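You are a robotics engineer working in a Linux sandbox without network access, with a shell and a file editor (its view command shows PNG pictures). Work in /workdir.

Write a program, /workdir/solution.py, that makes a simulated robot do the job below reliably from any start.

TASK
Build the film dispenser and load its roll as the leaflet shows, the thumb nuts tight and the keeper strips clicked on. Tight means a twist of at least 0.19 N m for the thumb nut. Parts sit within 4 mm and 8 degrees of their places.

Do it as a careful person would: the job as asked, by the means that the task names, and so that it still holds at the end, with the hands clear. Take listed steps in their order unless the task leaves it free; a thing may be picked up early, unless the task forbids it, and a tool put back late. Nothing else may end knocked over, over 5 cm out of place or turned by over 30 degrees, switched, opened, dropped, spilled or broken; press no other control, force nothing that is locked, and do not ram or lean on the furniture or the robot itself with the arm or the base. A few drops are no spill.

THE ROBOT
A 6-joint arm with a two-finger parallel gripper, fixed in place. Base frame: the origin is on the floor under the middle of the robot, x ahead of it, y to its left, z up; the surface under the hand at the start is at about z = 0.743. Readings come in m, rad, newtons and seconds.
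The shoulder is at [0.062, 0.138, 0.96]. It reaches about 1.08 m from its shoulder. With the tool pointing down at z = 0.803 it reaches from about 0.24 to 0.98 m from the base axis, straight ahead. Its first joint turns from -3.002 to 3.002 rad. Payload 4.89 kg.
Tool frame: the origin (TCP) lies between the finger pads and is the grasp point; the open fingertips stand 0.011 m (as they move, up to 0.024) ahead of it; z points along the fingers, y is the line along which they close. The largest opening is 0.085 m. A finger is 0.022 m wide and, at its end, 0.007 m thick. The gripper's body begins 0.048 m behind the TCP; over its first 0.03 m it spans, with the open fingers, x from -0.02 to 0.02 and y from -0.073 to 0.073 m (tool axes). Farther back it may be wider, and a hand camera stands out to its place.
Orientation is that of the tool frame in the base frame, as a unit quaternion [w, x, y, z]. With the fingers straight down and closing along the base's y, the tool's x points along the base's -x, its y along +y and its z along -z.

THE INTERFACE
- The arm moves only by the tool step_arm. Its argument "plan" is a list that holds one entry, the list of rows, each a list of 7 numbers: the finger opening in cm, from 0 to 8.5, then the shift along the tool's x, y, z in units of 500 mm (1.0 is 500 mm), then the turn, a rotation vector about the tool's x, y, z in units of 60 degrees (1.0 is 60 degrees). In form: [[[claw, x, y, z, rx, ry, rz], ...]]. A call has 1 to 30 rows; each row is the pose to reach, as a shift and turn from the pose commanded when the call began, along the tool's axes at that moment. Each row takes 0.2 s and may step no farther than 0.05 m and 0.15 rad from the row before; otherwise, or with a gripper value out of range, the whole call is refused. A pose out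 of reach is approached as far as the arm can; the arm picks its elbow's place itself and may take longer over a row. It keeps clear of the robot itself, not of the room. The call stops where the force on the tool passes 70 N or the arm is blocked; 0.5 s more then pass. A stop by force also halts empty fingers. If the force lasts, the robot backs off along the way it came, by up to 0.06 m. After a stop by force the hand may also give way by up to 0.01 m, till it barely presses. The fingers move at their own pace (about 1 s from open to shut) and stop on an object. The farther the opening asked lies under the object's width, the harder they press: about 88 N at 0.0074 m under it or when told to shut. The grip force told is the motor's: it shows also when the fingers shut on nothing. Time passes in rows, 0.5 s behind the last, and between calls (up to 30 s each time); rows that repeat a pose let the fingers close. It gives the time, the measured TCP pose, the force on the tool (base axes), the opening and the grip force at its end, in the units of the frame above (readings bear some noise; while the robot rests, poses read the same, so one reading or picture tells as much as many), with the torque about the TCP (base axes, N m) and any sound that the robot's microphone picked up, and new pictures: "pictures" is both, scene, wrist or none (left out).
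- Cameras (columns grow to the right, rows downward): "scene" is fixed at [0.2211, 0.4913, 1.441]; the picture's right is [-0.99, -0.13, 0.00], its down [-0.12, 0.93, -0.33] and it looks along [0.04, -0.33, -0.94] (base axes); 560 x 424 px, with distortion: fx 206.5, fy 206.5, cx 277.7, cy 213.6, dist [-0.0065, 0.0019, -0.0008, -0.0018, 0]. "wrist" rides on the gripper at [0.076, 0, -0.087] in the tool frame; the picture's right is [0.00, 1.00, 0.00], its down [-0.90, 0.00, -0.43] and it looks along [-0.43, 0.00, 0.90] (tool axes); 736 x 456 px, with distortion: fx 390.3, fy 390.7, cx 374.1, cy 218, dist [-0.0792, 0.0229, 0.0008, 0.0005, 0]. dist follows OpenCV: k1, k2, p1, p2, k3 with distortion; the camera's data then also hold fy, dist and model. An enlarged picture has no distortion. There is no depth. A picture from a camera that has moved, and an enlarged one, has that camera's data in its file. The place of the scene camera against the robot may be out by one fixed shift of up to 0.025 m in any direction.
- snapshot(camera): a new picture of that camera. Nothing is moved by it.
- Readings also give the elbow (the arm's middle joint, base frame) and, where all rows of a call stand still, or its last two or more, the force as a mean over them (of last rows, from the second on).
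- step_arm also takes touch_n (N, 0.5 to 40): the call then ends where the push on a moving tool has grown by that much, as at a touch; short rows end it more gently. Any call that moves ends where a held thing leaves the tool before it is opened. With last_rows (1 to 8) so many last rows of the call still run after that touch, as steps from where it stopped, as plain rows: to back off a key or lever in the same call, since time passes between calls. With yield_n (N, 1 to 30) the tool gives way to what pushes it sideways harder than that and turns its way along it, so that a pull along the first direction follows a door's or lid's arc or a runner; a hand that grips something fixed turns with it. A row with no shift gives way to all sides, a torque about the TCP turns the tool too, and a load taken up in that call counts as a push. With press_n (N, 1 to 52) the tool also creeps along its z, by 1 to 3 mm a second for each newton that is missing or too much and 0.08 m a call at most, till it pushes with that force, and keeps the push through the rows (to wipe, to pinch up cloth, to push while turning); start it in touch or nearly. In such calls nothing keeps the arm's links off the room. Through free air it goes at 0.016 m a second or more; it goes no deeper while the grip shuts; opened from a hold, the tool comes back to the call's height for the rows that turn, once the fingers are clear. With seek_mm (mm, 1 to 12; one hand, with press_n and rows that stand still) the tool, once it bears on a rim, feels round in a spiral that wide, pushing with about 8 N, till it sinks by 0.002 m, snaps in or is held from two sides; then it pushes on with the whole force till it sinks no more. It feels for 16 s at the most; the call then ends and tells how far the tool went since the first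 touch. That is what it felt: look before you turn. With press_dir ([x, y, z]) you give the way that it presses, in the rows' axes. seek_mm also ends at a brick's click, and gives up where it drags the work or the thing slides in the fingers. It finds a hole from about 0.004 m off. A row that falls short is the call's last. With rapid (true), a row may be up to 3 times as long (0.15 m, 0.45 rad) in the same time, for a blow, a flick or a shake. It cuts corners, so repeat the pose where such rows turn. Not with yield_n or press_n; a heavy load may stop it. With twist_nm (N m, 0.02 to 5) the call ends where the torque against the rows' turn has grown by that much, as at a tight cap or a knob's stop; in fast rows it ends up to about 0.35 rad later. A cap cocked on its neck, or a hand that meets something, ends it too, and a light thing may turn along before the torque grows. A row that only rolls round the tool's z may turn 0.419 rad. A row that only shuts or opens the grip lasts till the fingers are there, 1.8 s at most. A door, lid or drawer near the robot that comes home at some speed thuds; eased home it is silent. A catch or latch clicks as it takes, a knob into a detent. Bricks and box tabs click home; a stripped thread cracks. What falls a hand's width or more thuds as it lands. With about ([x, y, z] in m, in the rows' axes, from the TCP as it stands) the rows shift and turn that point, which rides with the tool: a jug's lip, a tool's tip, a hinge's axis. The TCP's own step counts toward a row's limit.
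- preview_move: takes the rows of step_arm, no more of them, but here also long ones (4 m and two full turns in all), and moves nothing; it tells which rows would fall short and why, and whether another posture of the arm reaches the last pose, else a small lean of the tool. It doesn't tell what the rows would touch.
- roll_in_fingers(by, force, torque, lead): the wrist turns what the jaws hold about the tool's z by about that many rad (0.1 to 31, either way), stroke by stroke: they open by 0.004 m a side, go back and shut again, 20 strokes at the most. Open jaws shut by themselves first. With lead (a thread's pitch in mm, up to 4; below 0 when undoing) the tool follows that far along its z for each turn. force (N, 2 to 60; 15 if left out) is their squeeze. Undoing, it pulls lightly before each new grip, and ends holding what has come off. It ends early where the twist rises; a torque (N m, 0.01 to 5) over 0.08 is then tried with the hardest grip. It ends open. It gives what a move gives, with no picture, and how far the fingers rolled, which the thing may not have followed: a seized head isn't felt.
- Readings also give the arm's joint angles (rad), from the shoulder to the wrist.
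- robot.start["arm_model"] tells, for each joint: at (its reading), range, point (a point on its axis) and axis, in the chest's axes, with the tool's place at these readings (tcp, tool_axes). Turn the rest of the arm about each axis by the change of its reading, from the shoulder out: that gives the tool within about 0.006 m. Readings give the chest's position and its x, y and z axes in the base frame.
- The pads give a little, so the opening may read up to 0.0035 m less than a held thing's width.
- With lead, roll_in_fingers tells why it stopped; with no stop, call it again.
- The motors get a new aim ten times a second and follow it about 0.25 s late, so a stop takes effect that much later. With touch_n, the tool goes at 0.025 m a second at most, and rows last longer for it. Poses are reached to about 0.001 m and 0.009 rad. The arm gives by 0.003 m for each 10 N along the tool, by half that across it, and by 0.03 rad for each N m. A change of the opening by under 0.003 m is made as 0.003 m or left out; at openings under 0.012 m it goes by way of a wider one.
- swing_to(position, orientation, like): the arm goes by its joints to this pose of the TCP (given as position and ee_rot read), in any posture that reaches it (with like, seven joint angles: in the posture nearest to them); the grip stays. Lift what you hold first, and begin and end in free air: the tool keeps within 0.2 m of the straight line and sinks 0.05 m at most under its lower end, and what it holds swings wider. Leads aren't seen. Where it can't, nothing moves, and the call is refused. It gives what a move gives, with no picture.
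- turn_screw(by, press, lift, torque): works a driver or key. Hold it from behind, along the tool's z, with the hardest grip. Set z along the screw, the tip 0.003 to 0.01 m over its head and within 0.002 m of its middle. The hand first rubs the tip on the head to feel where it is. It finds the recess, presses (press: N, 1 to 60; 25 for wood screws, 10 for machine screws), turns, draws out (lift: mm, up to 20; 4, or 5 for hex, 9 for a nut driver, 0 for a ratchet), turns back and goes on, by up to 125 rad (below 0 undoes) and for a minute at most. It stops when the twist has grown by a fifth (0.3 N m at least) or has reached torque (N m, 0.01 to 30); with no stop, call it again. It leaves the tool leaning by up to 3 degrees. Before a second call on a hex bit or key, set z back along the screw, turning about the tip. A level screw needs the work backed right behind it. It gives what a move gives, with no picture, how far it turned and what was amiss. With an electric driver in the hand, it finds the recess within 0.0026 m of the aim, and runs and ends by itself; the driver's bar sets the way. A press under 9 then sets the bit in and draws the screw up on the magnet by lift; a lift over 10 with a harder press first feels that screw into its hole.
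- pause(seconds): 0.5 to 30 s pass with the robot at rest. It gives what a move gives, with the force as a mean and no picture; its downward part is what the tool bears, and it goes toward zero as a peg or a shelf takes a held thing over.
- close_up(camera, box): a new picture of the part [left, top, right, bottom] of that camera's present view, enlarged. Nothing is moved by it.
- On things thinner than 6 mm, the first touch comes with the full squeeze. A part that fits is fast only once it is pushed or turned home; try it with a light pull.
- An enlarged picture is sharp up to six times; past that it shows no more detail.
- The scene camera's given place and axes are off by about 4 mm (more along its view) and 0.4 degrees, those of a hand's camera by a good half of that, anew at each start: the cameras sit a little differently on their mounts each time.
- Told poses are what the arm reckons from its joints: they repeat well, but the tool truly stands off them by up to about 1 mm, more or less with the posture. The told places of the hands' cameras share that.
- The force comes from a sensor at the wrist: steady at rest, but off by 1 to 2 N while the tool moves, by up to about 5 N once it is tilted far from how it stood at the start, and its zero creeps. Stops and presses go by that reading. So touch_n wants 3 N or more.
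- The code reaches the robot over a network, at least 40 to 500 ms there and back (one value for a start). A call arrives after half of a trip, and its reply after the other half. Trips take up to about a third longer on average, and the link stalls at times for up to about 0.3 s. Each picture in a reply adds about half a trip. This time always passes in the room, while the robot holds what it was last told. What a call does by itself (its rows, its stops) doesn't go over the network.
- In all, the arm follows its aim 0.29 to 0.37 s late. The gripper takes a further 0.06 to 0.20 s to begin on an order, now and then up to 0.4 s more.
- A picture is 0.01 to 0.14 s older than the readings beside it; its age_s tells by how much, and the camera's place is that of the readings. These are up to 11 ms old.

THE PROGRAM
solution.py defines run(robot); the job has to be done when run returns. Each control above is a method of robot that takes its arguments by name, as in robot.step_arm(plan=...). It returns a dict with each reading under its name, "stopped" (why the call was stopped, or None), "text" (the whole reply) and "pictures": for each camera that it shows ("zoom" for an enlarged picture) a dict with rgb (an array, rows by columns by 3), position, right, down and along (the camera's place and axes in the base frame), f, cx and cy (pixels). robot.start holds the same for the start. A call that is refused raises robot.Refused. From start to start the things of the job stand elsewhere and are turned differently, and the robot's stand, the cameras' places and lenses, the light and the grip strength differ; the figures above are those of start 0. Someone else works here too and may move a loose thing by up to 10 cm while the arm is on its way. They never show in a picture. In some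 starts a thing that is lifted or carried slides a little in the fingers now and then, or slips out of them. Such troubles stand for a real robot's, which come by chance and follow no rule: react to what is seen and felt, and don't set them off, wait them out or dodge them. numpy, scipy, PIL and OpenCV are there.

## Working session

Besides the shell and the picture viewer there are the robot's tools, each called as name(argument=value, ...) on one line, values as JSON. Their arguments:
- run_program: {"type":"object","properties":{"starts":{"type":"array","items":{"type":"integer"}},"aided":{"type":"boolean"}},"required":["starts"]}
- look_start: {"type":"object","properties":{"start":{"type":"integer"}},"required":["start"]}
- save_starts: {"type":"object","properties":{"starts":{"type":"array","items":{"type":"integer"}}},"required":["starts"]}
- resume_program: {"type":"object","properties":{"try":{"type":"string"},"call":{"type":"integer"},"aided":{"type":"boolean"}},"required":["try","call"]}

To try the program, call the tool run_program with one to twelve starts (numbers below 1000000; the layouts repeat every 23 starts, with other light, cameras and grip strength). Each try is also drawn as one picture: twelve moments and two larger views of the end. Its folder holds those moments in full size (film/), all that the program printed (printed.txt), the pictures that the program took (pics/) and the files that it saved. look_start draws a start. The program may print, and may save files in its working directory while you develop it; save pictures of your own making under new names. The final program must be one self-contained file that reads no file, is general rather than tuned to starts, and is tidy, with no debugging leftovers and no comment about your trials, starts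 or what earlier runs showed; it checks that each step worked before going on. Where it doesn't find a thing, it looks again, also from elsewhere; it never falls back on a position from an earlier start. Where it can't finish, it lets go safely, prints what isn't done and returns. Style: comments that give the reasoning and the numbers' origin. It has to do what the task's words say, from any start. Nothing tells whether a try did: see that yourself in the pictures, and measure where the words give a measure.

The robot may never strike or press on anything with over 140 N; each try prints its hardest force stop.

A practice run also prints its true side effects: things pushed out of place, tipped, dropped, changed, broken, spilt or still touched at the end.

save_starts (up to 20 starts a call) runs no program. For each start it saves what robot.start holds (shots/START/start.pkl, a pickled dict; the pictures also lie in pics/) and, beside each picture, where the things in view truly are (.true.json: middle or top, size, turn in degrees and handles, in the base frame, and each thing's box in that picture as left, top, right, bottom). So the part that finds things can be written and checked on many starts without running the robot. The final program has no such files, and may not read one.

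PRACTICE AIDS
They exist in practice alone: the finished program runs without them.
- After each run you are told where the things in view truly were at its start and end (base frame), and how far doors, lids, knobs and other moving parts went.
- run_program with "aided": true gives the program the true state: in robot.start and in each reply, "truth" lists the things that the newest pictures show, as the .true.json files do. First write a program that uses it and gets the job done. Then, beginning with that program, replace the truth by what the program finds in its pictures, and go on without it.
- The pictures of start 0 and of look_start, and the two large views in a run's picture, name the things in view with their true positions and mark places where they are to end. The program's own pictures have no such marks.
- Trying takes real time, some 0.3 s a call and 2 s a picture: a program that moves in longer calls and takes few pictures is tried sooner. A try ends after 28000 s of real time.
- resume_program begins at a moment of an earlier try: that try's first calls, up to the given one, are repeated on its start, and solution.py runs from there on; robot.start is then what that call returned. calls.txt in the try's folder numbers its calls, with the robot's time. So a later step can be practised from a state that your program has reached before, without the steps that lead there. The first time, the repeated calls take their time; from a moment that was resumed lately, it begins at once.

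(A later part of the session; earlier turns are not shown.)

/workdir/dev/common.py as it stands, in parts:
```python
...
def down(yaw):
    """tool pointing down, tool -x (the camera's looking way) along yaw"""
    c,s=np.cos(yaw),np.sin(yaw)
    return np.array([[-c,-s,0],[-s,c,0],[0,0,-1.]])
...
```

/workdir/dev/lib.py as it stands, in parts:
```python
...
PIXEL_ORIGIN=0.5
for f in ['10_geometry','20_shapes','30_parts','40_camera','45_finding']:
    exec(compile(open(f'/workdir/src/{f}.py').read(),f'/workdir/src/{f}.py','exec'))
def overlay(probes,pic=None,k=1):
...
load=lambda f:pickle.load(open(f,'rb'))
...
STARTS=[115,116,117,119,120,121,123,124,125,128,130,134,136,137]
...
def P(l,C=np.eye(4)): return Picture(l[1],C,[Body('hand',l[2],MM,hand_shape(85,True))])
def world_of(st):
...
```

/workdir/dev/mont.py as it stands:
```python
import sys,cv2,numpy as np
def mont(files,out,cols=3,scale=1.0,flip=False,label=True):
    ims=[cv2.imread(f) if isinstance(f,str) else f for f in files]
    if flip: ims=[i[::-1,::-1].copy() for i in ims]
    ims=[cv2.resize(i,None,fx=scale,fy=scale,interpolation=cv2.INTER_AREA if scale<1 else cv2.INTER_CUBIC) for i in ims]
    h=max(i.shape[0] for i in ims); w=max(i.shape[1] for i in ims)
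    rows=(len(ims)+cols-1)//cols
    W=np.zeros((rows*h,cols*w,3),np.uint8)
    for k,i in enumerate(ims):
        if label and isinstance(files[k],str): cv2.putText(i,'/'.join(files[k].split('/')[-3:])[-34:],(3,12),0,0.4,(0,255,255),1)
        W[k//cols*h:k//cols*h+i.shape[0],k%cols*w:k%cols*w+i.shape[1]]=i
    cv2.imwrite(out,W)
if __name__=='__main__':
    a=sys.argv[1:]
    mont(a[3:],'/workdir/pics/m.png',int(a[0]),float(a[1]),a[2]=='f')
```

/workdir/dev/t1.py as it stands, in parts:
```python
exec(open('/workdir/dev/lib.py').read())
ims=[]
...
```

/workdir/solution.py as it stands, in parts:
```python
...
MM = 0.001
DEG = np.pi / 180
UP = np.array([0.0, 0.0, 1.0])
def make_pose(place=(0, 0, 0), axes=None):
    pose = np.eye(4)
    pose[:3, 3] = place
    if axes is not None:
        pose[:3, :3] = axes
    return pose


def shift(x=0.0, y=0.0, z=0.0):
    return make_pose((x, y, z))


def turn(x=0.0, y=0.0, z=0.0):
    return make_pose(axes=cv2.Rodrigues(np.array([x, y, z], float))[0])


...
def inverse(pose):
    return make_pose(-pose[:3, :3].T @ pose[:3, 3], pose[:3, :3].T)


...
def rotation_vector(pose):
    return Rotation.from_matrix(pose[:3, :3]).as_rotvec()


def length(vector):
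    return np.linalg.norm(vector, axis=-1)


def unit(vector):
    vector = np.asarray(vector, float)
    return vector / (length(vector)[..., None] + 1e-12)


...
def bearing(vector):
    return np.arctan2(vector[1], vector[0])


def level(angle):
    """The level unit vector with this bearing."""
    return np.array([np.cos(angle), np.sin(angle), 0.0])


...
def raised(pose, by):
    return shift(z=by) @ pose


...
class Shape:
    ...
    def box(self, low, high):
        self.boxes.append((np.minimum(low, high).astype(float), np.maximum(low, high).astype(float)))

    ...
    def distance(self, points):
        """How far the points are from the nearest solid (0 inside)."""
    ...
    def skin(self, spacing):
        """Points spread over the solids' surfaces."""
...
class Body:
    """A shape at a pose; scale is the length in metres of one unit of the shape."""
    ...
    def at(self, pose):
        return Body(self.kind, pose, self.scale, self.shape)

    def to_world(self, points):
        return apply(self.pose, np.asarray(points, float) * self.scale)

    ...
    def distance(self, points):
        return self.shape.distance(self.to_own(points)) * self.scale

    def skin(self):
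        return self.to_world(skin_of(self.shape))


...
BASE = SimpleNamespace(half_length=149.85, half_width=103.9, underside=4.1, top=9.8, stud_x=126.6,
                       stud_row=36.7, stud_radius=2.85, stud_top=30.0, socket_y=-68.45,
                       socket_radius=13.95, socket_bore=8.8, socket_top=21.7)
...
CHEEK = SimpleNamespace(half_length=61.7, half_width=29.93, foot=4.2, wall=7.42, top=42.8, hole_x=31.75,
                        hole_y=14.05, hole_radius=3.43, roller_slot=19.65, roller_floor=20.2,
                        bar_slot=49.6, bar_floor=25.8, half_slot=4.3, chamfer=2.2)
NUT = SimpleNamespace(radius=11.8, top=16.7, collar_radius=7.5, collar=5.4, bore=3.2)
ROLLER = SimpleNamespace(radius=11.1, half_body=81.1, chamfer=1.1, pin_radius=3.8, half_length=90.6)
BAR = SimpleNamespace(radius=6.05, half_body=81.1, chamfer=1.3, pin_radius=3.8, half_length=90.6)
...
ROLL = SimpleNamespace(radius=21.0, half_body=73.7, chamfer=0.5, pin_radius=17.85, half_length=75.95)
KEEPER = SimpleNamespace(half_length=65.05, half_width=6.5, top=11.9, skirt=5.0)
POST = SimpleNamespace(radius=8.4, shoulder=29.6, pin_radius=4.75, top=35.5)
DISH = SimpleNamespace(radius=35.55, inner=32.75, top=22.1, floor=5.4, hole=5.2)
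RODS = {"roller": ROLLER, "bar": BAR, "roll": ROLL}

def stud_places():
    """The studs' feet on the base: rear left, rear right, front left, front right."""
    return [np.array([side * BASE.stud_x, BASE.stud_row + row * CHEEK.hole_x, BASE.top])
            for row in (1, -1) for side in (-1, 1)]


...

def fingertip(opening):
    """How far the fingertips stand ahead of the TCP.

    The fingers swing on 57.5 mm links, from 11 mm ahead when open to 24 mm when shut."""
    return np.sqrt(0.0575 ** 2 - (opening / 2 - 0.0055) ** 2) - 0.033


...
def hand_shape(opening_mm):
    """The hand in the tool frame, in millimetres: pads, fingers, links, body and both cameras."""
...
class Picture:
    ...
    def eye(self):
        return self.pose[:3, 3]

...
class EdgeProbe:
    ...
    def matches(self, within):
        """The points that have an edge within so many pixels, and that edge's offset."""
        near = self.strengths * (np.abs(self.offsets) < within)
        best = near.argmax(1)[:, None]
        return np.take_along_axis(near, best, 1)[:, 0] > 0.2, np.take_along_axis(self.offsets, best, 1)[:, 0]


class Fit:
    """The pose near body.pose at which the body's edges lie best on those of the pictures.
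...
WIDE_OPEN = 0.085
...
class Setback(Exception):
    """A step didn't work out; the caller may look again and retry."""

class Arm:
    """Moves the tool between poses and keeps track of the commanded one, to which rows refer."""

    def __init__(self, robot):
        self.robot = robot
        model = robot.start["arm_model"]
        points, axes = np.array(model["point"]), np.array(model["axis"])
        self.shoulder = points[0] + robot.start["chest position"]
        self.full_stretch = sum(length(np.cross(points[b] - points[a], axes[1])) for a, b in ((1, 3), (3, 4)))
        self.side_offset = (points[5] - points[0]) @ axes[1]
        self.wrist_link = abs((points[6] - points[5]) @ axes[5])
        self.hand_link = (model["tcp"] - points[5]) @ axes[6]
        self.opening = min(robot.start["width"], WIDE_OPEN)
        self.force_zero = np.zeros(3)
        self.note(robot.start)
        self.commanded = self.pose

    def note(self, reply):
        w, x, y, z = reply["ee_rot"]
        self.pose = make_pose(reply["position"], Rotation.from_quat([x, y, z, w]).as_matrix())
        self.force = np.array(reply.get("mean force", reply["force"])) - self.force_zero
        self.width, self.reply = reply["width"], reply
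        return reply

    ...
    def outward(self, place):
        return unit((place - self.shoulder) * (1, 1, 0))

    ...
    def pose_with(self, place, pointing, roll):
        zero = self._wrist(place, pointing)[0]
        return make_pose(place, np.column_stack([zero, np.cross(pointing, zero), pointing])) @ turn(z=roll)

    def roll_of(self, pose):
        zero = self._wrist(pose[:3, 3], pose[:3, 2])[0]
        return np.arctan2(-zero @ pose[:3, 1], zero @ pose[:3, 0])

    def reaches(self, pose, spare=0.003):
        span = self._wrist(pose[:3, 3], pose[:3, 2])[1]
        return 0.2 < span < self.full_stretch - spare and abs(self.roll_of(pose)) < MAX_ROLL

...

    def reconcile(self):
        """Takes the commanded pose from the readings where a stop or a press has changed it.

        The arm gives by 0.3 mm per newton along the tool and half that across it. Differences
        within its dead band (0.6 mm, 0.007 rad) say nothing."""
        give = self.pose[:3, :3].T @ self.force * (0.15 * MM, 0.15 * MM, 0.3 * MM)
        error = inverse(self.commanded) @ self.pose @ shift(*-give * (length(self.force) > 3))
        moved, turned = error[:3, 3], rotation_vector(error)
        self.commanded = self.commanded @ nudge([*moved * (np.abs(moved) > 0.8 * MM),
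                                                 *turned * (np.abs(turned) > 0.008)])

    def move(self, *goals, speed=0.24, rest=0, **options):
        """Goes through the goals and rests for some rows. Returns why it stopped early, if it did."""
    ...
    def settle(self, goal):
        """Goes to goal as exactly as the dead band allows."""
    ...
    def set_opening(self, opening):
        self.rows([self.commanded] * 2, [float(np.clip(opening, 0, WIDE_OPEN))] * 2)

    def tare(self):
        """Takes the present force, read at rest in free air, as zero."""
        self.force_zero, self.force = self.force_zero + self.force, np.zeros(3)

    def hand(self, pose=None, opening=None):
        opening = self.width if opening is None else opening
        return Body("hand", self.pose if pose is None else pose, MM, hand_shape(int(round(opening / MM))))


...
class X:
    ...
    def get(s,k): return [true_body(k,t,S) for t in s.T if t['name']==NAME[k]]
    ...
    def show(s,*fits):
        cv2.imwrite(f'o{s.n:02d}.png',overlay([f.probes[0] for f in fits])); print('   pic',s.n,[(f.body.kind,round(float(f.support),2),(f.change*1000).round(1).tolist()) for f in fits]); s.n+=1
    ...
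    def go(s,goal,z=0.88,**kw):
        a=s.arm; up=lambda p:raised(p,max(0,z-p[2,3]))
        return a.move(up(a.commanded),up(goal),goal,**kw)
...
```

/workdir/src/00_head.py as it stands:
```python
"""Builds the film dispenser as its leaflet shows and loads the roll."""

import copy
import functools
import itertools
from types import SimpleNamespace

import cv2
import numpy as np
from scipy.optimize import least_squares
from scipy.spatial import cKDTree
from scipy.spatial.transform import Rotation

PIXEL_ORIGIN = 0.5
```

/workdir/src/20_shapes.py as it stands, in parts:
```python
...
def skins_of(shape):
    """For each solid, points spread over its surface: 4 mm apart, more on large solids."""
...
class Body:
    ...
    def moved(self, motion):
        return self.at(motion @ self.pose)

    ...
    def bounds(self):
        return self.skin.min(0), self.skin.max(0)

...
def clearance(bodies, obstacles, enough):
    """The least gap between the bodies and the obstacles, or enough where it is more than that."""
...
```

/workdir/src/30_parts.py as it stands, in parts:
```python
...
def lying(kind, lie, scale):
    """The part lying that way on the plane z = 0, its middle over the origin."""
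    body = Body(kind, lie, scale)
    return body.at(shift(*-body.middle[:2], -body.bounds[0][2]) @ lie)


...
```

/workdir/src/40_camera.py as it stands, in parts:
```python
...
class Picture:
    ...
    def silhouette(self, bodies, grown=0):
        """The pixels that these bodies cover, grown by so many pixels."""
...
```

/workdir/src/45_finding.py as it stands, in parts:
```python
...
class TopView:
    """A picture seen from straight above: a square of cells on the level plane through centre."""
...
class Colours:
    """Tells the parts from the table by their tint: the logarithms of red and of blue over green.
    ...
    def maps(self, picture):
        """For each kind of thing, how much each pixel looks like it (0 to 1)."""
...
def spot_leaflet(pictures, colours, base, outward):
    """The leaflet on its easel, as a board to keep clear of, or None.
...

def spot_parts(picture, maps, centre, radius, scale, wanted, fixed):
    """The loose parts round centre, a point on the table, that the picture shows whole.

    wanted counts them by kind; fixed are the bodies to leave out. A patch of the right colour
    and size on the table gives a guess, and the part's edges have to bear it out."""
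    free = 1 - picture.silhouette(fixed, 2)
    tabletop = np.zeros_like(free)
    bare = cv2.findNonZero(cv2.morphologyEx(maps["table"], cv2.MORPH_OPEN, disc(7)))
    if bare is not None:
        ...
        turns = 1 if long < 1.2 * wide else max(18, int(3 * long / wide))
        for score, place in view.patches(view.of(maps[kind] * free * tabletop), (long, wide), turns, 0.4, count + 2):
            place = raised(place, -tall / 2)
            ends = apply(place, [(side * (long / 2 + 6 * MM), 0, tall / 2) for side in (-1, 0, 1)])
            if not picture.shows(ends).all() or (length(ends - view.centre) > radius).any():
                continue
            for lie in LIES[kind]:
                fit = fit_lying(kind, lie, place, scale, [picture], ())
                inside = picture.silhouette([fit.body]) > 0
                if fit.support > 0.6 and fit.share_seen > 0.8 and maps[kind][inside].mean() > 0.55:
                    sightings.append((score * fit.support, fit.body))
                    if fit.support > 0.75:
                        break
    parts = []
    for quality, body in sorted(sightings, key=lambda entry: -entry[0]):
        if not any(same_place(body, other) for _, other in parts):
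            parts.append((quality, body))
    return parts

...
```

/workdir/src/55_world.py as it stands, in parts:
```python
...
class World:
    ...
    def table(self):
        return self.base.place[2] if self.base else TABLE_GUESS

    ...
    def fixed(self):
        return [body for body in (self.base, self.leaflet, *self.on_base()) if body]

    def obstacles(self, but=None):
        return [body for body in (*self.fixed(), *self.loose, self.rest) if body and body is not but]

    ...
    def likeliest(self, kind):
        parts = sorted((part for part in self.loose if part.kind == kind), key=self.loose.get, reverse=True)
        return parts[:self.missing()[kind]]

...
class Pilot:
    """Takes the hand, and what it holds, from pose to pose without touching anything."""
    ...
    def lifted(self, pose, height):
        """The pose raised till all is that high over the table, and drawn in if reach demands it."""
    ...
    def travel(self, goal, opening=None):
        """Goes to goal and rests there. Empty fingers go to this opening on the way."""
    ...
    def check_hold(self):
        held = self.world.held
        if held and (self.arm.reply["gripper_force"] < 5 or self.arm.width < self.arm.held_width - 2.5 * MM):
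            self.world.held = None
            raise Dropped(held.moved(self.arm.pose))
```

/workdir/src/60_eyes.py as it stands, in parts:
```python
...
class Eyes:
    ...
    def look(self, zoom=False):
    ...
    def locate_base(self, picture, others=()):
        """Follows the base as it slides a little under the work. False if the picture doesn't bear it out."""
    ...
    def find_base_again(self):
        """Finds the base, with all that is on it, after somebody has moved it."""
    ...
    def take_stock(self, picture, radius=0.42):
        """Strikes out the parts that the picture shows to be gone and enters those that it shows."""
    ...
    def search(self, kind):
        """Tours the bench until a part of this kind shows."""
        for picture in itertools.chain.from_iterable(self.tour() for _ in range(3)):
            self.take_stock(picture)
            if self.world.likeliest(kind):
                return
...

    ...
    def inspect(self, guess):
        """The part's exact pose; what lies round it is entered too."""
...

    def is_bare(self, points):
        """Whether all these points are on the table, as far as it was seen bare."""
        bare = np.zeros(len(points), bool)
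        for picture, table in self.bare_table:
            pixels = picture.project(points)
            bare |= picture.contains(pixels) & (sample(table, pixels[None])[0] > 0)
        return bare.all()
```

```bash
cd /workdir && cat > dev/ed.py <<'EOF'
def sub(f,a,b):
    f='/workdir/src/'+[g for g in __import__('os').listdir('/workdir/src') if g.startswith(str(f))][0] if isinstance(f,int) else f
    s=open(f).read(); assert s.count(a)==1,(f,s.count(a),a); open(f,'w').write(s.replace(a,b))
def between(f,a,b,new):
    """replace from the start of a up to the start of b (b=None: to the end)"""
    f='/workdir/src/'+[g for g in __import__('os').listdir('/workdir/src') if g.startswith(str(f))][0] if isinstance(f,int) else f
    s=open(f).read(); assert s.count(a)==1,(f,s.count(a),a); i=s.index(a); j=len(s) if b is None else s.index(b,i+1)
    open(f,'w').write(s[:i]+new+s[j:])
EOF
python3 - <<'EOF'
exec(open('/workdir/dev/ed.py').read())
sub('/workdir/src/00_head.py','import copy','import collections\nimport copy')
sub(45,'''                inside = picture.silhouette([fit.body]) > 0
                if fit.support > 0.6 and fit.share_seen > 0.8 and maps[kind][inside].mean() > 0.55:
                    sightings.append((score * fit.support, fit.body))''','''                if fit.support > 0.6 and fit.share_seen > 0.8 and cover(picture, maps, fit.body) > 0.55:
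                    sightings.append((score * fit.support * (1 if upright(fit.body) else 0.75), fit.body))''')
sub(45,'def spot_parts(','''def fit_closely(guess, pictures, table, others):
    """A part's pose from two close views. It is taken to lie flat unless another pose fits clearly better."""
    frame = guess.level_frame
    if guess.kind in RODS:
        return Fit(guess, [*pictures, *(picture.tinted for picture in pictures)],
                   (5 * MM, 3 * MM, 5 * MM, 0, 0.06, 0.03), others, frame)
    guess = guess.moved(shift(z=table - guess.bounds[0][2]) if guess.bounds[0][2] < table + 4 * MM else np.eye(4))
    spin = 0 if guess.kind in ROUND and abs(guess.pose[2, 2]) > 0.9 else 0.15 if guess.kind in ROUND else 0.03
    flat = Fit(guess, pictures, (2.5 * MM, 2.5 * MM, 0.5 * MM, 0, 0, spin), others, frame)
    free = Fit(guess, pictures, (4 * MM, 4 * MM, 6 * MM, 0.08, 0.08, spin), others, frame)
    return free if free.support > flat.support + 0.12 else flat


def cover(picture, maps, part):
    """How much of the part's place in the picture has its colour."""
    inside = picture.silhouette([part]) > picture.hand_mask
    return maps[part.kind][inside].sum() / max(inside.sum(), 1)


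def spot_wood(picture, maps, centre, world):
    """Points of the rods' wooden rest, which is 13 mm high, round centre."""
    view = TopView(picture, (*centre[:2], world.table + 10 * world.base.scale), 0.16, 3 * MM)
    wood = maps["wood"] * (1 - picture.silhouette([*world.loose, *world.fixed()], 3))
    points = view.points[cv2.morphologyEx(view.of(wood), cv2.MORPH_OPEN, np.ones((2, 2))) > 0.5]
    return np.vstack([points + height * world.base.scale * UP for height in (3, -1, -5)])


def spot_parts(''')
sub(30,'''

def stud_places():''','''
ROUND = ("nut", "post", "dish")


def stud_places():''')
sub(30,'''def fingertip(opening):''','''def upright(part):
    return part.kind in RODS or part.pose[2, 2] > 0.9


class Step(collections.namedtuple("Step", "name kind place angle")):
    """A part's place on the base, in the kit's millimetres, and its turn there."""

    def seat(self, base):
        return Body(self.kind, base.pose @ shift(*np.array(self.place) * base.scale) @ turn(z=self.angle), base.scale)


def leaflet_steps():
    """The leaflet's steps in their order."""
    sides, rows = (("left", -1), ("right", 1)), (("rear", 1), ("front", -1))
    top, row = BASE.top, BASE.stud_row
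    cheek_x = BASE.stud_x - CHEEK.hole_y
    wall_x = cheek_x - CHEEK.half_width + CHEEK.wall / 2
    roller_z, bar_z = top + CHEEK.roller_floor + ROLLER.pin_radius, top + CHEEK.bar_floor + BAR.pin_radius
    roll_z = roller_z + np.sqrt((ROLL.radius + ROLLER.radius) ** 2 - CHEEK.roller_slot ** 2)
    return [
        *(Step(f"{side} cheek", "cheek", (x * cheek_x, row, top), -x * np.pi / 2) for side, x in sides),
        *(Step(f"{end} {side} nut", "nut", (x * BASE.stud_x, row + y * CHEEK.hole_x, top + CHEEK.foot), 0)
          for side, x in sides for end, y in rows),
        *(Step(f"{end} roller", "roller", (0, row + y * CHEEK.roller_slot, roller_z), 0) for end, y in rows),
        *(Step(f"{end} bar", "bar", (0, row + y * CHEEK.bar_slot, bar_z), 0) for end, y in rows),
        *(Step(f"{side} keeper", "keeper", (x * wall_x, row, top + CHEEK.top - KEEPER.pocket), np.pi / 2)
          for side, x in sides),
        Step("film roll", "roll", (0, row, roll_z), 0),
        Step("post", "post", (0, BASE.socket_y, top), 0),
        Step("dish", "dish", (0, BASE.socket_y, top + POST.shoulder), 0)]


STEPS = leaflet_steps()


def fingertip(opening):''')
sub(50,'''class Arm:
''','''class Dropped(Setback):
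    """The part has left the fingers, at about the pose given."""

    def __init__(self, part):
        super().__init__(f"the {part.kind} slipped out of the fingers")
        self.part = part


class Arm:
''')
sub(50,'''        self.force_zero = np.zeros(3)
''','''        self.force_zero, self.held_width = np.zeros(3), 0.0
        self.wrist_shape = Shape()
        self.wrist_shape.box((-60, -60 - self.side_offset / MM, -60), (60 + self.wrist_link / MM, 60, 60))
''')
sub(50,'''    def reconcile(self):''','''    def spin(self, angle, opening, **options):
        """Sets the fingers to this opening and then rolls the tool about its axis, 0.4 rad a row."""
        angles = np.linspace(0, angle, int(np.ceil(abs(angle) / 0.401)) + 1)
        plan = [[100 * float(opening), 0, 0, 0, 0, 0, float(a) / (60 * DEG)] for a in angles]
        reply = self.note(self.robot.step_arm(plan=[plan], **options))
        self.opening, self.commanded = opening, self.commanded @ turn(z=angle)
        self.reconcile()
        return reply

    def reconcile(self):''')
sub(50,'''    def hand(self, pose=None, opening=None):
        opening = self.width if opening is None else opening
        return Body("hand", self.pose if pose is None else pose, MM, hand_shape(int(round(opening / MM))))
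''','''    def hand(self, pose, opening=None):
        opening = self.width if opening is None else opening
        return Body("hand", pose, MM, hand_shape(int(round(opening / MM))))

    def wrist(self, pose):
        """The wrist's joints, which don't roll with the tool."""
        knuckle = pose @ turn(z=-self.roll_of(pose)) @ shift(z=-self.hand_link)
        return Body("wrist", knuckle, MM, self.wrist_shape)
''')
EOF
cat > src/70_grips.py <<'EOF'
# --------------------------------------------------------------------------
# Choosing grips.
# --------------------------------------------------------------------------

# squeeze: how far under the part's width the fingers are sent (mm; 3 give about 25 N, 7 about 65 N).
# rim, rest: how far above its seat the part stops if it misses its place, and if it finds it
# but is not yet pressed or screwed home (the kit's mm). lean: the most that the tool may lean
# against the part while fitting it (degrees).
Handling = collections.namedtuple("Handling", "squeeze rim rest lean")
HANDLING = {
    "cheek": Handling(7, BASE.stud_top - BASE.top, 0, 12),
    "nut": Handling(6, BASE.stud_top - BASE.top - CHEEK.foot, 7, 25),
    "roller": Handling(7, CHEEK.top - CHEEK.roller_floor + ROLLER.radius - ROLLER.pin_radius, 0, 12),
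    "bar": Handling(8, CHEEK.top - CHEEK.bar_floor + BAR.radius - BAR.pin_radius, 0, 12),
    "keeper": Handling(9, KEEPER.pocket, 1.4, 0),
    "roll": Handling(3.5, 22, 0, 25),
    "post": Handling(8, BASE.socket_top - BASE.top, 2, 25),
    "dish": Handling(5, POST.top - POST.shoulder, 0, 25),
}

# cost ranks the grips; fits tells whether the part can be fitted in this grip or has to be set
# down and taken anew.
Grip = collections.namedtuple("Grip", "cost part pose width opening fits")


def pinches(part):
    """Where to pinch a part: (cost, place of the fingertips, closing direction, width, good for fitting)."""
    x, y, z = part.pose[:3, :3].T
    kind, scale = part.kind, part.scale
    if kind in RODS:
        rod, across = RODS[kind], unit(np.cross(UP, x))
        # The camera can measure a held rod only if one end is right under it, 72 mm from the TCP.
        best = rod.half_length * scale - 72 * MM
        for way, off, tilt in itertools.product((1, -1), np.arange(-6, 5) * 12 * MM, (0, 14, -14, 28, -28)):
            if abs(best + off) < rod.half_body * scale - 12 * MM:
                closing = turn(*x * tilt * DEG)[:3, :3] @ across
                tip = part.place - way * (best + off) * x - (2.5 * MM + 0.12 * rod.radius * scale) * np.cross(x, closing)
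                yield (abs(off) / 0.04 + abs(tilt) / 20, tip, way * closing, 2 * rod.radius * scale,
                       -MM < off < 0.03)
    elif kind == "cheek" and upright(part):
        tab = (CHEEK.roller_slot + CHEEK.bar_slot) / 2
        for way, along in itertools.product((1, -1), (0, tab, -tab)):
            tip = part.to_world((along, CHEEK.wall / 2 - CHEEK.half_width, CHEEK.top - 18))
            yield abs(along) / tab, tip, way * y, CHEEK.wall * scale, along == 0
    elif kind == "cheek":
        for way in (1, -1):
            yield 0, part.to_world((0, CHEEK.half_width - 18, CHEEK.foot / 2)), way * z, CHEEK.foot * scale, False
    elif kind == "keeper":
        wide, tall = 2 * KEEPER.half_width * scale, KEEPER.top * scale
        closing, wide, tall = (y, wide, tall) if abs(y[2]) < 0.7 else (z, tall, wide)
        for way, along in itertools.product((1, -1), (0, 20, -20, 45, -45)):
            tip = part.to_world((along, 0, KEEPER.top / 2)) - (tall / 2 - 3 * MM) * UP
            yield abs(along) / 40, tip, way * closing, wide, upright(part) and along == 0
    else:
        radius, height = {"nut": (NUT.radius, 4.5), "post": (POST.radius, 16), "dish": (DISH.radius, 6)}[kind]
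        tip = part.to_world((0, 0, height)) if upright(part) else part.middle - 5 * MM * UP
        if abs(z[2]) > 0.7:
            closings = [unit(np.cross(z, level(angle))) for angle in np.arange(24) * 15 * DEG]
        else:
            closings = [way * unit(np.cross(z, UP)) for way in (1, -1)]
        for closing in closings:
            if 2 * radius * scale < WIDE_OPEN - 4 * MM:
                yield 0, tip, closing, 2 * radius * scale, upright(part)
            if kind == "dish" and upright(part):
                # The flat finger bridges the wall's hollow side, which makes the wall 2 mm thicker.
                wall = (DISH.radius - DISH.inner) * scale + 2 * MM
                yield 1, tip + 3 * MM * z + (radius * scale - wall / 2) * closing, closing, wall, True


def drawn_back(pose, by):
    """The tool's pose moved up between its finger pads' planes."""
    closing = pose[:3, 1]
    return shift(*by * unit(UP - closing[2] * closing)) @ pose


def in_hand(part, tool):
    """The part in the tool's frame. A round one is spun about its axis to stand square to the fingers."""
    pose = inverse(tool) @ part.pose
    if part.kind in RODS:
        pose = pose @ turn(x=np.arctan2(pose[2, 1], -pose[2, 2]))
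    elif part.kind in ROUND:
        pose = pose @ turn(z=np.arctan2(-pose[1, 0], pose[1, 1]))
    return part.at(pose)


class Planner:
    def __init__(self, pilot):
        self.pilot, self.arm, self.world = pilot, pilot.arm, pilot.world

    def room(self, pose, opening, but=None):
        """The hand's least gap to other things on its last way to this pose (6 mm at most)."""
        hands = [self.arm.hand(drawn_back(pose, by), opening) for by in (0, 15 * MM)]
        return clearance([*hands, self.arm.wrist(pose)], self.world.obstacles(but), 6 * MM)

    def workable(self, pose, width):
        """Whether the arm reaches the pose and the approach to it, with the hand off the table."""
        return (self.arm.reaches(pose) and self.arm.reaches(drawn_back(pose, 45 * MM))
                and self.arm.hand(pose, width).bounds[0][2] > self.world.table + 1.2 * MM)

    def placing(self, step, held, width):
        """(tool's pose in the seat's frame, opening to let go) for the best way to fit a held part, or None."""
        arm, seat = self.arm, step.seat(self.world.base).pose
        turns = {"cheek": 1, **dict.fromkeys(ROUND, 24)}.get(step.kind, 2)
        ways = [(abs(tilt) / 10, turn(z=2 * np.pi * k / turns) @ turn(x=tilt * DEG) @ inverse(held.pose))
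                for k in range(turns) for tilt in ((0, 12, -12, 24, -24) if step.kind in RODS else (0,))]
        for _, way in sorted(ways, key=lambda entry: entry[0] + 0.2 * abs(arm.roll_of(seat @ entry[1]))):
            if self.workable(seat @ way, width):
                for gap, least in ((12 * MM, 3 * MM), (5 * MM, 0)):
                    if self.room(seat @ way, min(width + gap, WIDE_OPEN)) > least:
                        return way, min(width + gap, WIDE_OPEN)
        return None

    def grip(self, part, step, failed=()):
        """The best grip on a part for this step, or None. Grips near the failed poses rank low."""
        options = []
        for (cost, tip, closing, width, fits), lean in itertools.product(pinches(part), (0, 12, -12, 25, -25, 36, -36, 44, -44)):
            pointing = unit(closing[2] * closing - UP)
            # A leaning finger is raised so that its lower corner, 11 mm off its middle, goes no deeper.
            pose = (make_pose(tip, np.column_stack([np.cross(closing, pointing), closing, pointing]))
                    @ shift(z=-11 * MM * abs(np.sin(lean * DEG))) @ turn(y=lean * DEG) @ shift(z=-fingertip(width)))
            if self.arm.reaches(pose):
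                cost += (lean / 20) ** 2 + abs(lean) / 20 + 0.15 * abs(self.arm.roll_of(pose))
                cost += sum(1.5 * np.exp(-length(pose[:3, 3] - other[:3, 3]) / 0.02 - length(pose[:3, 1] - other[:3, 1]))
                            for other in failed)
                options.append(Grip(cost, part, pose, width, None, fits and abs(lean) <= HANDLING[part.kind].lean))
        best = Grip(30, *[None] * 5)
        for grip in sorted(options, key=lambda grip: grip.cost):
            if grip.cost + 4 * (not grip.fits) >= best.cost or not self.workable(grip.pose, grip.width):
                continue
            tight, opening = min((max(0.0, 4 * MM - self.room(grip.pose, opening, part)) / MM + narrow, opening)
                                 for narrow, gap in ((0, 18 * MM), (0.3, 11 * MM), (1, 6 * MM))
                                 for opening in [min(grip.width + gap, WIDE_OPEN)])
            if grip.cost + tight < best.cost:
                fits = grip.fits and self.placing(step, in_hand(part, grip.pose), grip.width) is not None
                grip = grip._replace(cost=grip.cost + tight + 4 * (not fits), opening=opening, fits=fits)
                best = min(best, grip, key=lambda grip: grip.cost)
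        return best if best.part else None

    def setting_down(self, is_bare, width):
        """The tool's pose that puts the held part on a free and handy spot of the table."""
        arm, world, held = self.arm, self.world, self.world.held
        resting = lying(held.kind, turn(), held.scale)
        spots = [arm.shoulder * (1, 1, 0) + radius * level(bearing(arm.outward(arm.place)) + swing * DEG) + world.table * UP
                 for radius in np.arange(0.45, 0.87, 0.04) for swing in range(-90, 91, 3)]
        spots.sort(key=lambda spot: length(spot - arm.place))
        for gap, spot in itertools.product((35 * MM, 22 * MM), spots):
            if min(body.distance(spot[None])[0] for body in world.obstacles()) < gap:
                continue
            parts = [resting.moved(shift(*spot) @ turn(z=angle)) for angle in np.arange(12) * 30 * DEG]
            for part in sorted(parts, key=lambda part: abs(arm.roll_of(part.pose @ inverse(held.pose)))):
                pose = part.pose @ inverse(held.pose)
                margin = part.skin[::20] * (1, 1, 0) + world.table * UP
                if (self.workable(pose, width) and clearance([part], world.obstacles(), gap) >= gap
                        and is_bare(margin + 0.03 * unit(margin - spot)) and self.room(pose, width + 12 * MM) > 5 * MM):
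                    return pose
        raise Setback("no room to set the part down")


EOF
cat > src/80_builder.py <<'EOF'
# --------------------------------------------------------------------------
# Building.
# --------------------------------------------------------------------------

class Builder:
    ATTEMPTS = 8

    def __init__(self, robot):
        self.robot, self.arm, self.world = robot, Arm(robot), World()
        self.pilot = Pilot(self.arm, self.world)
        self.eyes, self.planner = Eyes(robot, self.pilot), Planner(self.pilot)
        self.done, self.failed_grips, self.grip = [], [], None

    def build(self):
        self.persist("looking round", self.eyes.set_up)
        for step in STEPS:
            self.failed_grips = []
            self.persist(step.name, functools.partial(self.do, step))
            self.done.append(step)
            print(f"{step.name}: done")

    def persist(self, name, action):
        for _ in range(self.ATTEMPTS):
            try:
                return action()
            except (Setback, self.robot.Refused) as setback:
                print(f"{name}: {setback}")
                self.recover(setback)
        raise Setback(f"{name}: giving up")

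    def recover(self, setback):
        if isinstance(setback, Dropped):
            self.eyes.take_stock(self.eyes.view(setback.part.middle * (1, 1, 0) + self.world.table * UP, 0.4))

    def do(self, step):
        world = self.world
        if step.name not in world.fitted:
            for _ in range(5):
                if world.held:
                    self.set_down()
                if self.pick(step).fits:
                    break
            else:
                raise Setback("found no grip to fit it in")
            self.place(step)
        if step.kind == "nut":
            self.screw_down(step)
        self.confirm(step)

    # ---- Taking and leaving parts ----

    def choose(self, step):
        """The part of the step's kind that is easiest to take."""
        if not self.world.likeliest(step.kind):
            self.eyes.search(step.kind)
        parts = self.world.likeliest(step.kind)
        grips = [grip for part in parts if (grip := self.planner.grip(part, step, self.failed_grips))]
        return min(grips, key=lambda grip: grip.cost).part if grips else parts[0]

    def pick(self, step):
        arm, world, pilot = self.arm, self.world, self.pilot
        part = self.eyes.inspect(self.choose(step))
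        grip = self.grip = self.planner.grip(part, step, self.failed_grips)
        if not grip:
            raise Setback(f"the {part.kind} is out of reach")
        pilot.travel(drawn_back(grip.pose, 40 * MM), grip.opening)
        # A last look, since the part may have been moved while the arm was on its way.
        picture = self.eyes.look()
        fit = Fit(part, [picture, picture.tinted][:1 + (part.kind in RODS)],
                  (MM, MM, 0, 0, 0, 0.01 * (part.kind not in ROUND)), world.fixed(), part.level_frame)
        if fit.support < 0.5:
            raise Setback(f"the {part.kind} has been moved")
        goal = fit.body.pose @ inverse(part.pose) @ grip.pose
        self.failed_grips.append(goal)
        arm.settle(drawn_back(goal, 30 * MM))
        arm.tare()
        if arm.move(goal, touch_n=6) and length(arm.place - goal[:3, 3]) > 2 * MM:
            arm.move(drawn_back(goal, 40 * MM), speed=0.1)
            raise Setback("the fingers met something")
        arm.settle(goal)
        arm.set_opening(grip.width - HANDLING[part.kind].squeeze * MM)
        # The pads give, so the opening may read up to 3.5 mm less than the part's width.
        if not max(grip.width - 4.5 * MM, MM) < arm.width < grip.width + 2.5 * MM or arm.reply["gripper_force"] < 5:
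            self.let_go(grip.opening)
            raise Setback(f"the fingers didn't get the {part.kind}")
        del world.loose[part]
        world.held, arm.held_width = in_hand(fit.body, goal), arm.width
        pilot.leg(drawn_back(goal, 30 * MM), speed=0.08)
        self.failed_grips.pop()
        return grip

    def let_go(self, opening):
        arm = self.arm
        self.world.held = None
        arm.set_opening(opening)
        arm.move(drawn_back(arm.commanded, 45 * MM), speed=0.08, rest=1)

    def lower(self, goal):
        """Lowers the held part till it rests on something. Returns how far above goal that is."""
        arm = self.arm
        arm.tare()
        arm.move(raised(arm.commanded, goal[2, 3] - arm.place[2] - 6 * MM), speed=0.02, touch_n=4.5)
        self.pilot.check_hold()
        return arm.place[2] - goal[2, 3]

    def set_down(self):
        """Puts the held part on the table, to be taken anew."""
        arm, world = self.arm, self.world
        goal = self.planner.setting_down(self.eyes.is_bare, arm.width)
        self.pilot.travel(raised(goal, 25 * MM))
        self.lower(goal)
        world.add(world.held.moved(goal), 0.9)
        self.let_go(arm.width + 12 * MM)

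    # ---- Fitting parts ----

    def line_up(self, step):
        """Holds the part over its seat and measures both in one picture, so that the camera's errors cancel.

        Returns the tool's pose with the part seated, and the opening for letting go."""
        arm, world, eyes = self.arm, self.world, self.eyes
        above = HANDLING[step.kind].rim * world.base.scale + 15 * MM
        measured = False
        for _ in range(6):
            placing = self.planner.placing(step, world.held, self.grip.width)
            if not placing:
                raise Setback("it can't be fitted in this grip")
            goal = step.seat(world.base).pose @ placing[0]
            change = inverse(arm.pose) @ raised(goal, above)
            if measured and length(change[:3, 3]) < 4 * MM and length(rotation_vector(change)) < 0.04:
                return goal, placing[1]
            self.pilot.travel(raised(goal, above))
            picture = eyes.look()
            held = eyes.locate_held(picture)
            measured = eyes.locate_base(picture, [held])
            if not measured:
                eyes.find_base_again()
        raise Setback("it could not be lined up")

    def place(self, step):
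        arm, world, how = self.arm, self.world, HANDLING[step.kind]
        scale = world.base.scale
        for _ in range(3):
            goal, opening = self.line_up(step)
            arm.settle(raised(goal, how.rim * scale + 4 * MM))
            short = self.lower(goal)
            if self.seat(step, goal, short):
                world.fitted[step.name] = step.seat(world.base.at(np.eye(4)))
                self.let_go(opening)
                return
            self.pilot.leg(raised(goal, how.rim * scale + 15 * MM), speed=0.05)
        raise Setback("it didn't go into its place")

    def press(self, force, rows=4, **options):
        arm = self.arm
        reply = arm.rows([arm.commanded] * rows, press_n=force, press_dir=(-arm.commanded[2, :3]).tolist(), **options)
        self.pilot.check_hold()
        return reply

    def seat(self, step, goal, short):
        """Brings a part home from where it has touched down. Returns whether it went in."""
        arm, how, scale = self.arm, HANDLING[step.kind], self.world.base.scale
        if step.kind == "keeper":
            return any("snap" in self.press(force)["text"] for force in (15, 28, 40, 52))
        if step.kind == "roll":
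            return short < 6 * MM
        found = how.rest * scale + min(6 * MM, 0.55 * (how.rim - how.rest) * scale)
        if short > found:
            self.press(8, seek_mm=3)
        if step.kind in ("post", "dish"):
            self.press(14)
        return arm.place[2] - goal[2, 3] < found

    def screw_down(self, step):
        """Spins the nut down in a light grip, which slips before it could strip the thread, then tightens it."""
        arm, world = self.arm, self.world
        seat, stroke = step.seat(world.base), 5.2
        width = 2 * NUT.radius * seat.scale
        # At this height the fingers hold the knurl all the way down.
        pose = arm.pose_with(seat.place + (8 * seat.scale + fingertip(width)) * UP, -UP, -stroke / 2)
        self.pilot.travel(raised(pose, 30 * MM), width + 9 * MM)
        arm.tare()
        if arm.move(pose, touch_n=6):
            raise Setback("the fingers met something")
        arm.settle(pose)
        for count in range(18):
            if count < 2:
                arm.set_opening(width - 3 * MM)
            reply = arm.spin(stroke / 2 - arm.roll_of(arm.commanded), width - 3 * MM, twist_nm=0.12,
                             **({"press_n": 4} if count < 2 else {}))
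            if reply["stopped"] or count > 10:
                arm.spin(-arm.roll_of(arm.commanded), width + 7 * MM)
                reply = arm.note(self.robot.roll_in_fingers(by=2.0, force=15, lead=1.0, torque=0.35))
                arm.commanded, arm.opening = arm.pose, arm.width
                if "torque asked" in reply["text"]:
                    self.let_go(width + 9 * MM)
                    return
            arm.spin(-stroke / 2 - arm.roll_of(arm.commanded), width + 7 * MM)
        self.let_go(width + 9 * MM)
        raise Setback("it didn't get tight")

    def confirm(self, step):
        """Checks by eye that the part sits in its place."""
        world = self.world
        part = self.eyes.locate_fitted(step)
        if part is None:
            del world.fitted[step.name]
            raise Setback("it is not in its place")

    def stand_clear(self):
        if self.world.held:
            self.set_down()
        self.arm.move(self.pilot.lifted(self.arm.commanded, 0.15), speed=0.15)
        if self.world.base:
            self.eyes.view(self.world.base.middle, 0.4)


def run(robot):
    builder = Builder(robot)
    for action in (builder.build, builder.stand_clear):
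        try:
            action()
        except (Setback, robot.Refused) as setback:
            print(setback)
    left = [step.name for step in STEPS if step not in builder.done]
    print("Not done: " + ", ".join(left) if left else "The dispenser is built and loaded.")
EOF
python3 - <<'EOF'
exec(open('/workdir/dev/ed.py').read())
sub(60,'''    def is_bare(self, points):''','''    def locate_held(self, picture):
        """Measures the held part, which may have slid or turned between the pads, and returns it."""
        arm, world = self.arm, self.world
        part, pads = world.held.moved(arm.pose), arm.pose @ shift(z=fingertip(arm.width) - 6 * MM)
        still = Fit(part, [picture], (MM, 0.6 * MM, 0.6 * MM, 0.004, 0.008, 0.006), frame=pads)
        slid = Fit(part, [picture], (6 * MM, 0.6 * MM, 4 * MM, 0.01, 0.12, 0.01), frame=pads)
        fit = slid if slid.support > still.support + 0.08 else still
        if fit.support < 0.5:
            raise Setback(f"the {part.kind} has shifted in the fingers")
        world.held = in_hand(fit.body, arm.pose)
        return fit.body

    def locate_fitted(self, step):
        world, seat = self.world, step.seat(self.world.base)
        picture = self.view(seat.middle, 0.25)
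        self.locate_base(picture)
        others = [part.moved(world.base.pose) for name, part in world.fitted.items() if name != step.name]
        fit = Fit(step.seat(world.base), [picture], (MM, MM, 1.5 * MM, 0, 0.01, 0.01), [world.base, *others])
        return fit.body

    def is_bare(self, points):''')
EOF
cat > dev/hook.py <<'EOF'


# ---------------- dev hooks ----------------
import time,pickle,traceback,sys
np.set_printoptions(suppress=True,precision=1,linewidth=250)
_LOG=open('log.txt','w'); _T0=time.time(); _S=SimpleNamespace(n=0,clock=0,truth=None,pics=0,b=None)
def _log(*a): print(f'[{_S.n} {_S.clock:.0f}s]',*a,file=_LOG,flush=True)
_STD=('clock','position','ee_rot','force','moment','width','gripper_force','joint angles','elbow','chest position','chest axes','mean force',"joints allow a turn about the tool's z of")
_NAME={'base':'dispenser base','cheek':'side cheek','nut':'thumb nut','keeper':'keeper strip','post':'dish post','dish':'cup dish','roller':'cradle roller','bar':'guide bar','roll':'narrow film roll'}
class _Robot:
    def __init__(s,r): s.r=r; s.start=r.start; s.Refused=r.Refused
    def __getattr__(s,k):
        def f(**kw):
            _S.n+=1; r=getattr(s.r,k)(**kw); _S.clock=r.get('clock',_S.clock)
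            if k in('snapshot','close_up'): _S.truth=r.get('truth'); return r
            extra=[l[:110] for l in r['text'].split('\n') if l.split(':')[0] not in _STD and l.strip()]
            opts={a:b for a,b in kw.items() if a not in('plan','press_dir')}
            if extra or opts: _log('  ',k,opts,np.array(r['position'])*1000,'F',np.array(r['force']),'Mz',r['moment'][2],'w',r['width'],r['gripper_force'],extra)
            return r
        return f
def _err(b):
    T=[t for t in _S.truth or [] if t['name']==_NAME.get(b.kind)]
    if not T: return ''
    c=b.to_world(np.mean([np.vstack(skins_of(b.shape)).min(0),np.vstack(skins_of(b.shape)).max(0)],0))
    t=min(T,key=lambda t:length(c-t['centre'])); return f"err {(c-t['centre'])*1000} tilt {t['tilt']}"
_Fit=Fit.__init__
def _fit(s,body,pictures,spread,*a,**k):
    _Fit(s,body,pictures,spread,*a,**k)
    fr=sys._getframe(1)
    while fr.f_code.co_name.startswith('<'): fr=fr.f_back
    who=fr.f_code.co_name
    if who in('fit_lying',): return
    _log('  fit',who,body.kind,'%.2f'%s.support,'n',sum(len(p.points) for p in s.probes),s.change*1000,_err(s.body),'pic',[getattr(p,'no',0) for p in pictures][:2])
    for p in s.probes:
        if hasattr(p.picture,'no') and not p.picture._tint_only:
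            im=_S.ims.setdefault(p.picture.no,p.picture.rgb[:,:,::-1].copy())
            for q,o in zip(p.pixels,p.matches(1.5)[0]): cv2.circle(im,tuple(int(round(v*16)) for v in q),12,(0,255,0) if o else (0,0,255),-1,cv2.LINE_AA,4)
            cv2.imwrite(f'o{p.picture.no:04d}.jpg',im)
    for k in list(_S.ims)[:-3]: del _S.ims[k]
_S.ims={}
Fit.__init__=_fit
def _wrap(cls,name,show):
    f=getattr(cls,name)
    def g(s,*a,**k):
        t=time.process_time(); r=f(s,*a,**k); show(s,a,r,time.process_time()-t); return r
    setattr(cls,name,g)
def _looked(s,a,r,t):
    r.no=_S.n; d={k:v for k,v in r.data.items() if k!='rgb'}; w=s.world
    pack=lambda b:b and (b.kind,b.pose,b.scale)
    _S.shots[r.no]=dict(data=d,tool=s.arm.pose,width=s.arm.width,C=s.mount_error,truth=_S.truth,base=pack(w.base),held=pack(w.held),fitted={k:pack(v) for k,v in w.fitted.items()},loose=[(pack(b),q) for b,q in w.loose.items()],leaflet=(w.leaflet.pose,w.leaflet.scale,w.leaflet.shape.boxes),colours=s.colours and vars(s.colours),bench=s.bench,held_width=s.arm.held_width,opening=s.arm.opening)
_S.shots={}
_wrap(Eyes,'look',_looked)
_wrap(Planner,'grip',lambda s,a,r,t:_log(' grip',a[0].kind,a[0].middle*1000,'r %.2f'%s.arm.radius(a[0].middle),r and 'cost %.1f fits %d lean %.0f roll %.1f open+%.0f'%(r.cost,r.fits,np.arccos(min(1,-r.pose[2,2]))/DEG,s.arm.roll_of(r.pose),(r.opening-r.width)*1000),'t %.1f'%t))
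_wrap(Builder,'lower',lambda s,a,r,t:_log(' lower short %.1f'%(r*1000)))
_wrap(Eyes,'set_up',lambda s,a,r,t:_log('SETUP scale %.4f'%(s.world.base.scale*1000),s.world.base.place*1000,sorted((b.kind+('' if upright(b) else 'L'),round(float(q),2)) for b,q in s.world.loose.items()),'cpu %.0f'%t))
_print=print
def print(*a,**k):
    if 'file' not in k:
        _log('PRINT',*a)
        if str(a[0]).endswith(': done'): return
    _print(*a,**k)
_run=run
def run(robot):
    try: _run(_Robot(robot))
    except Exception: _log(traceback.format_exc()); _print(traceback.format_exc()[-600:])
    pickle.dump(_S.shots,open('shots.pkl','wb'))
    _print('calls',_S.n,'clock',_S.clock,'wall %.0f cpu %.0f'%(time.time()-_T0,time.process_time()))
EOF
cat > dev/mk.sh <<'EOF'
cd /workdir; cat src/*.py dev/hook.py $1 > solution.py; python3 -m py_compile solution.py
EOF
sh dev/mk.sh; python3 -m pyflakes solution.py 2>&1 | head; ls runs/025_start117/pics | head -5
```

```text
python3.13: No module named pyflakes
000_scene.json
000_scene.png
000_wrist.json
000_wrist.png
002_wrist.json
```

```bash
cd /workdir && python3 - <<'EOF'
s=open('dev/lib.py').read()
s=s.replace("for f in ['10_geometry','20_shapes','30_parts','40_camera','45_finding']:\n    exec(compile(open(f'/workdir/src/{f}.py').read(),f'/workdir/src/{f}.py','exec'))","for f in sorted(glob.glob('/workdir/src/*.py')): exec(compile(open(f).read(),f,'exec'))")
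s+='''

def fake(st): return SimpleNamespace(start=load(f'/workdir/shots/{st%23}/start.pkl'),Refused=KeyError)
'''
open('dev/lib.py','w').write(s)
EOF
cat > dev/plan1.py <<'EOF'
exec(open('/workdir/dev/lib.py').read())
for st in [int(a) for a in sys.argv[1:]] or STARTS:
    L,base,C,parts=world_of(st); B=Builder(fake(st)); w=B.world; w.base=base
    col=Colours(P([l for l in L if l[0]=='cal'][0],C),base)
    w.leaflet=spot_leaflet([P(l,C) for l in L if l[0]=='survey'],col,base,B.arm.outward(base.place))
    w.loose={p:1 for p in parts}; out=[]; t=time.time()
    for step in STEPS:
        gs=[g for p in w.likeliest(step.kind) if (g:=B.planner.grip(p,step))]
        if gs:
            g=min(gs,key=lambda g:g.cost); 
            if g.cost>0.8: out.append('%s r%.2f c%.1f f%d l%.0f'%(step.kind,B.arm.radius(g.part.place),g.cost,g.fits,np.arccos(min(1,-g.pose[2,2]))/DEG))
            del w.loose[g.part]
        else: out.append(step.kind.upper()+str([round(float(B.arm.radius(p.place)),2) for p in w.likeliest(step.kind)]))
        w.fitted[step.name]=step.seat(base.at(np.eye(4)))
    print(st,st%23,'%.0fs'%(time.time()-t),out)
EOF
python3 dev/plan1.py
```

```text
115 0 2s []
116 1 2s []
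117 2 2s ['roll r0.96 c1.0 f1 l12']
119 4 2s ['cheek r0.94 c1.0 f1 l12', 'nut r0.95 c1.0 f1 l12', 'roll r0.97 c1.0 f1 l12']
120 5 2s ['cheek r0.98 c6.0 f0 l12', 'roller r0.97 c0.8 f1 l14', 'roll r1.05 c3.1 f1 l30']
121 6 2s ['roll r1.02 c2.0 f1 l18']
123 8 2s ['roll r1.01 c1.7 f1 l28']
124 9 3s ['bar r0.57 c5.5 f0 l0', 'roll r0.99 c1.6 f1 l12']
125 10 3s ['cheek r1.00 c6.9 f0 l25', 'roll r1.03 c2.1 f1 l28', 'post r0.82 c1.0 f1 l12', 'dish r0.67 c1.0 f1 l0']
128 13 2s ['cheek r0.91 c6.2 f0 l12']
130 15 2s ['roll r0.98 c0.9 f1 l14']
134 19 2s ['roll r1.00 c1.6 f1 l28', 'dish r0.46 c1.0 f1 l0']
136 21 3s ['bar r0.75 c1.4 f1 l14', 'roll r1.07 c4.7 f1 l37']
137 22 2s []
```

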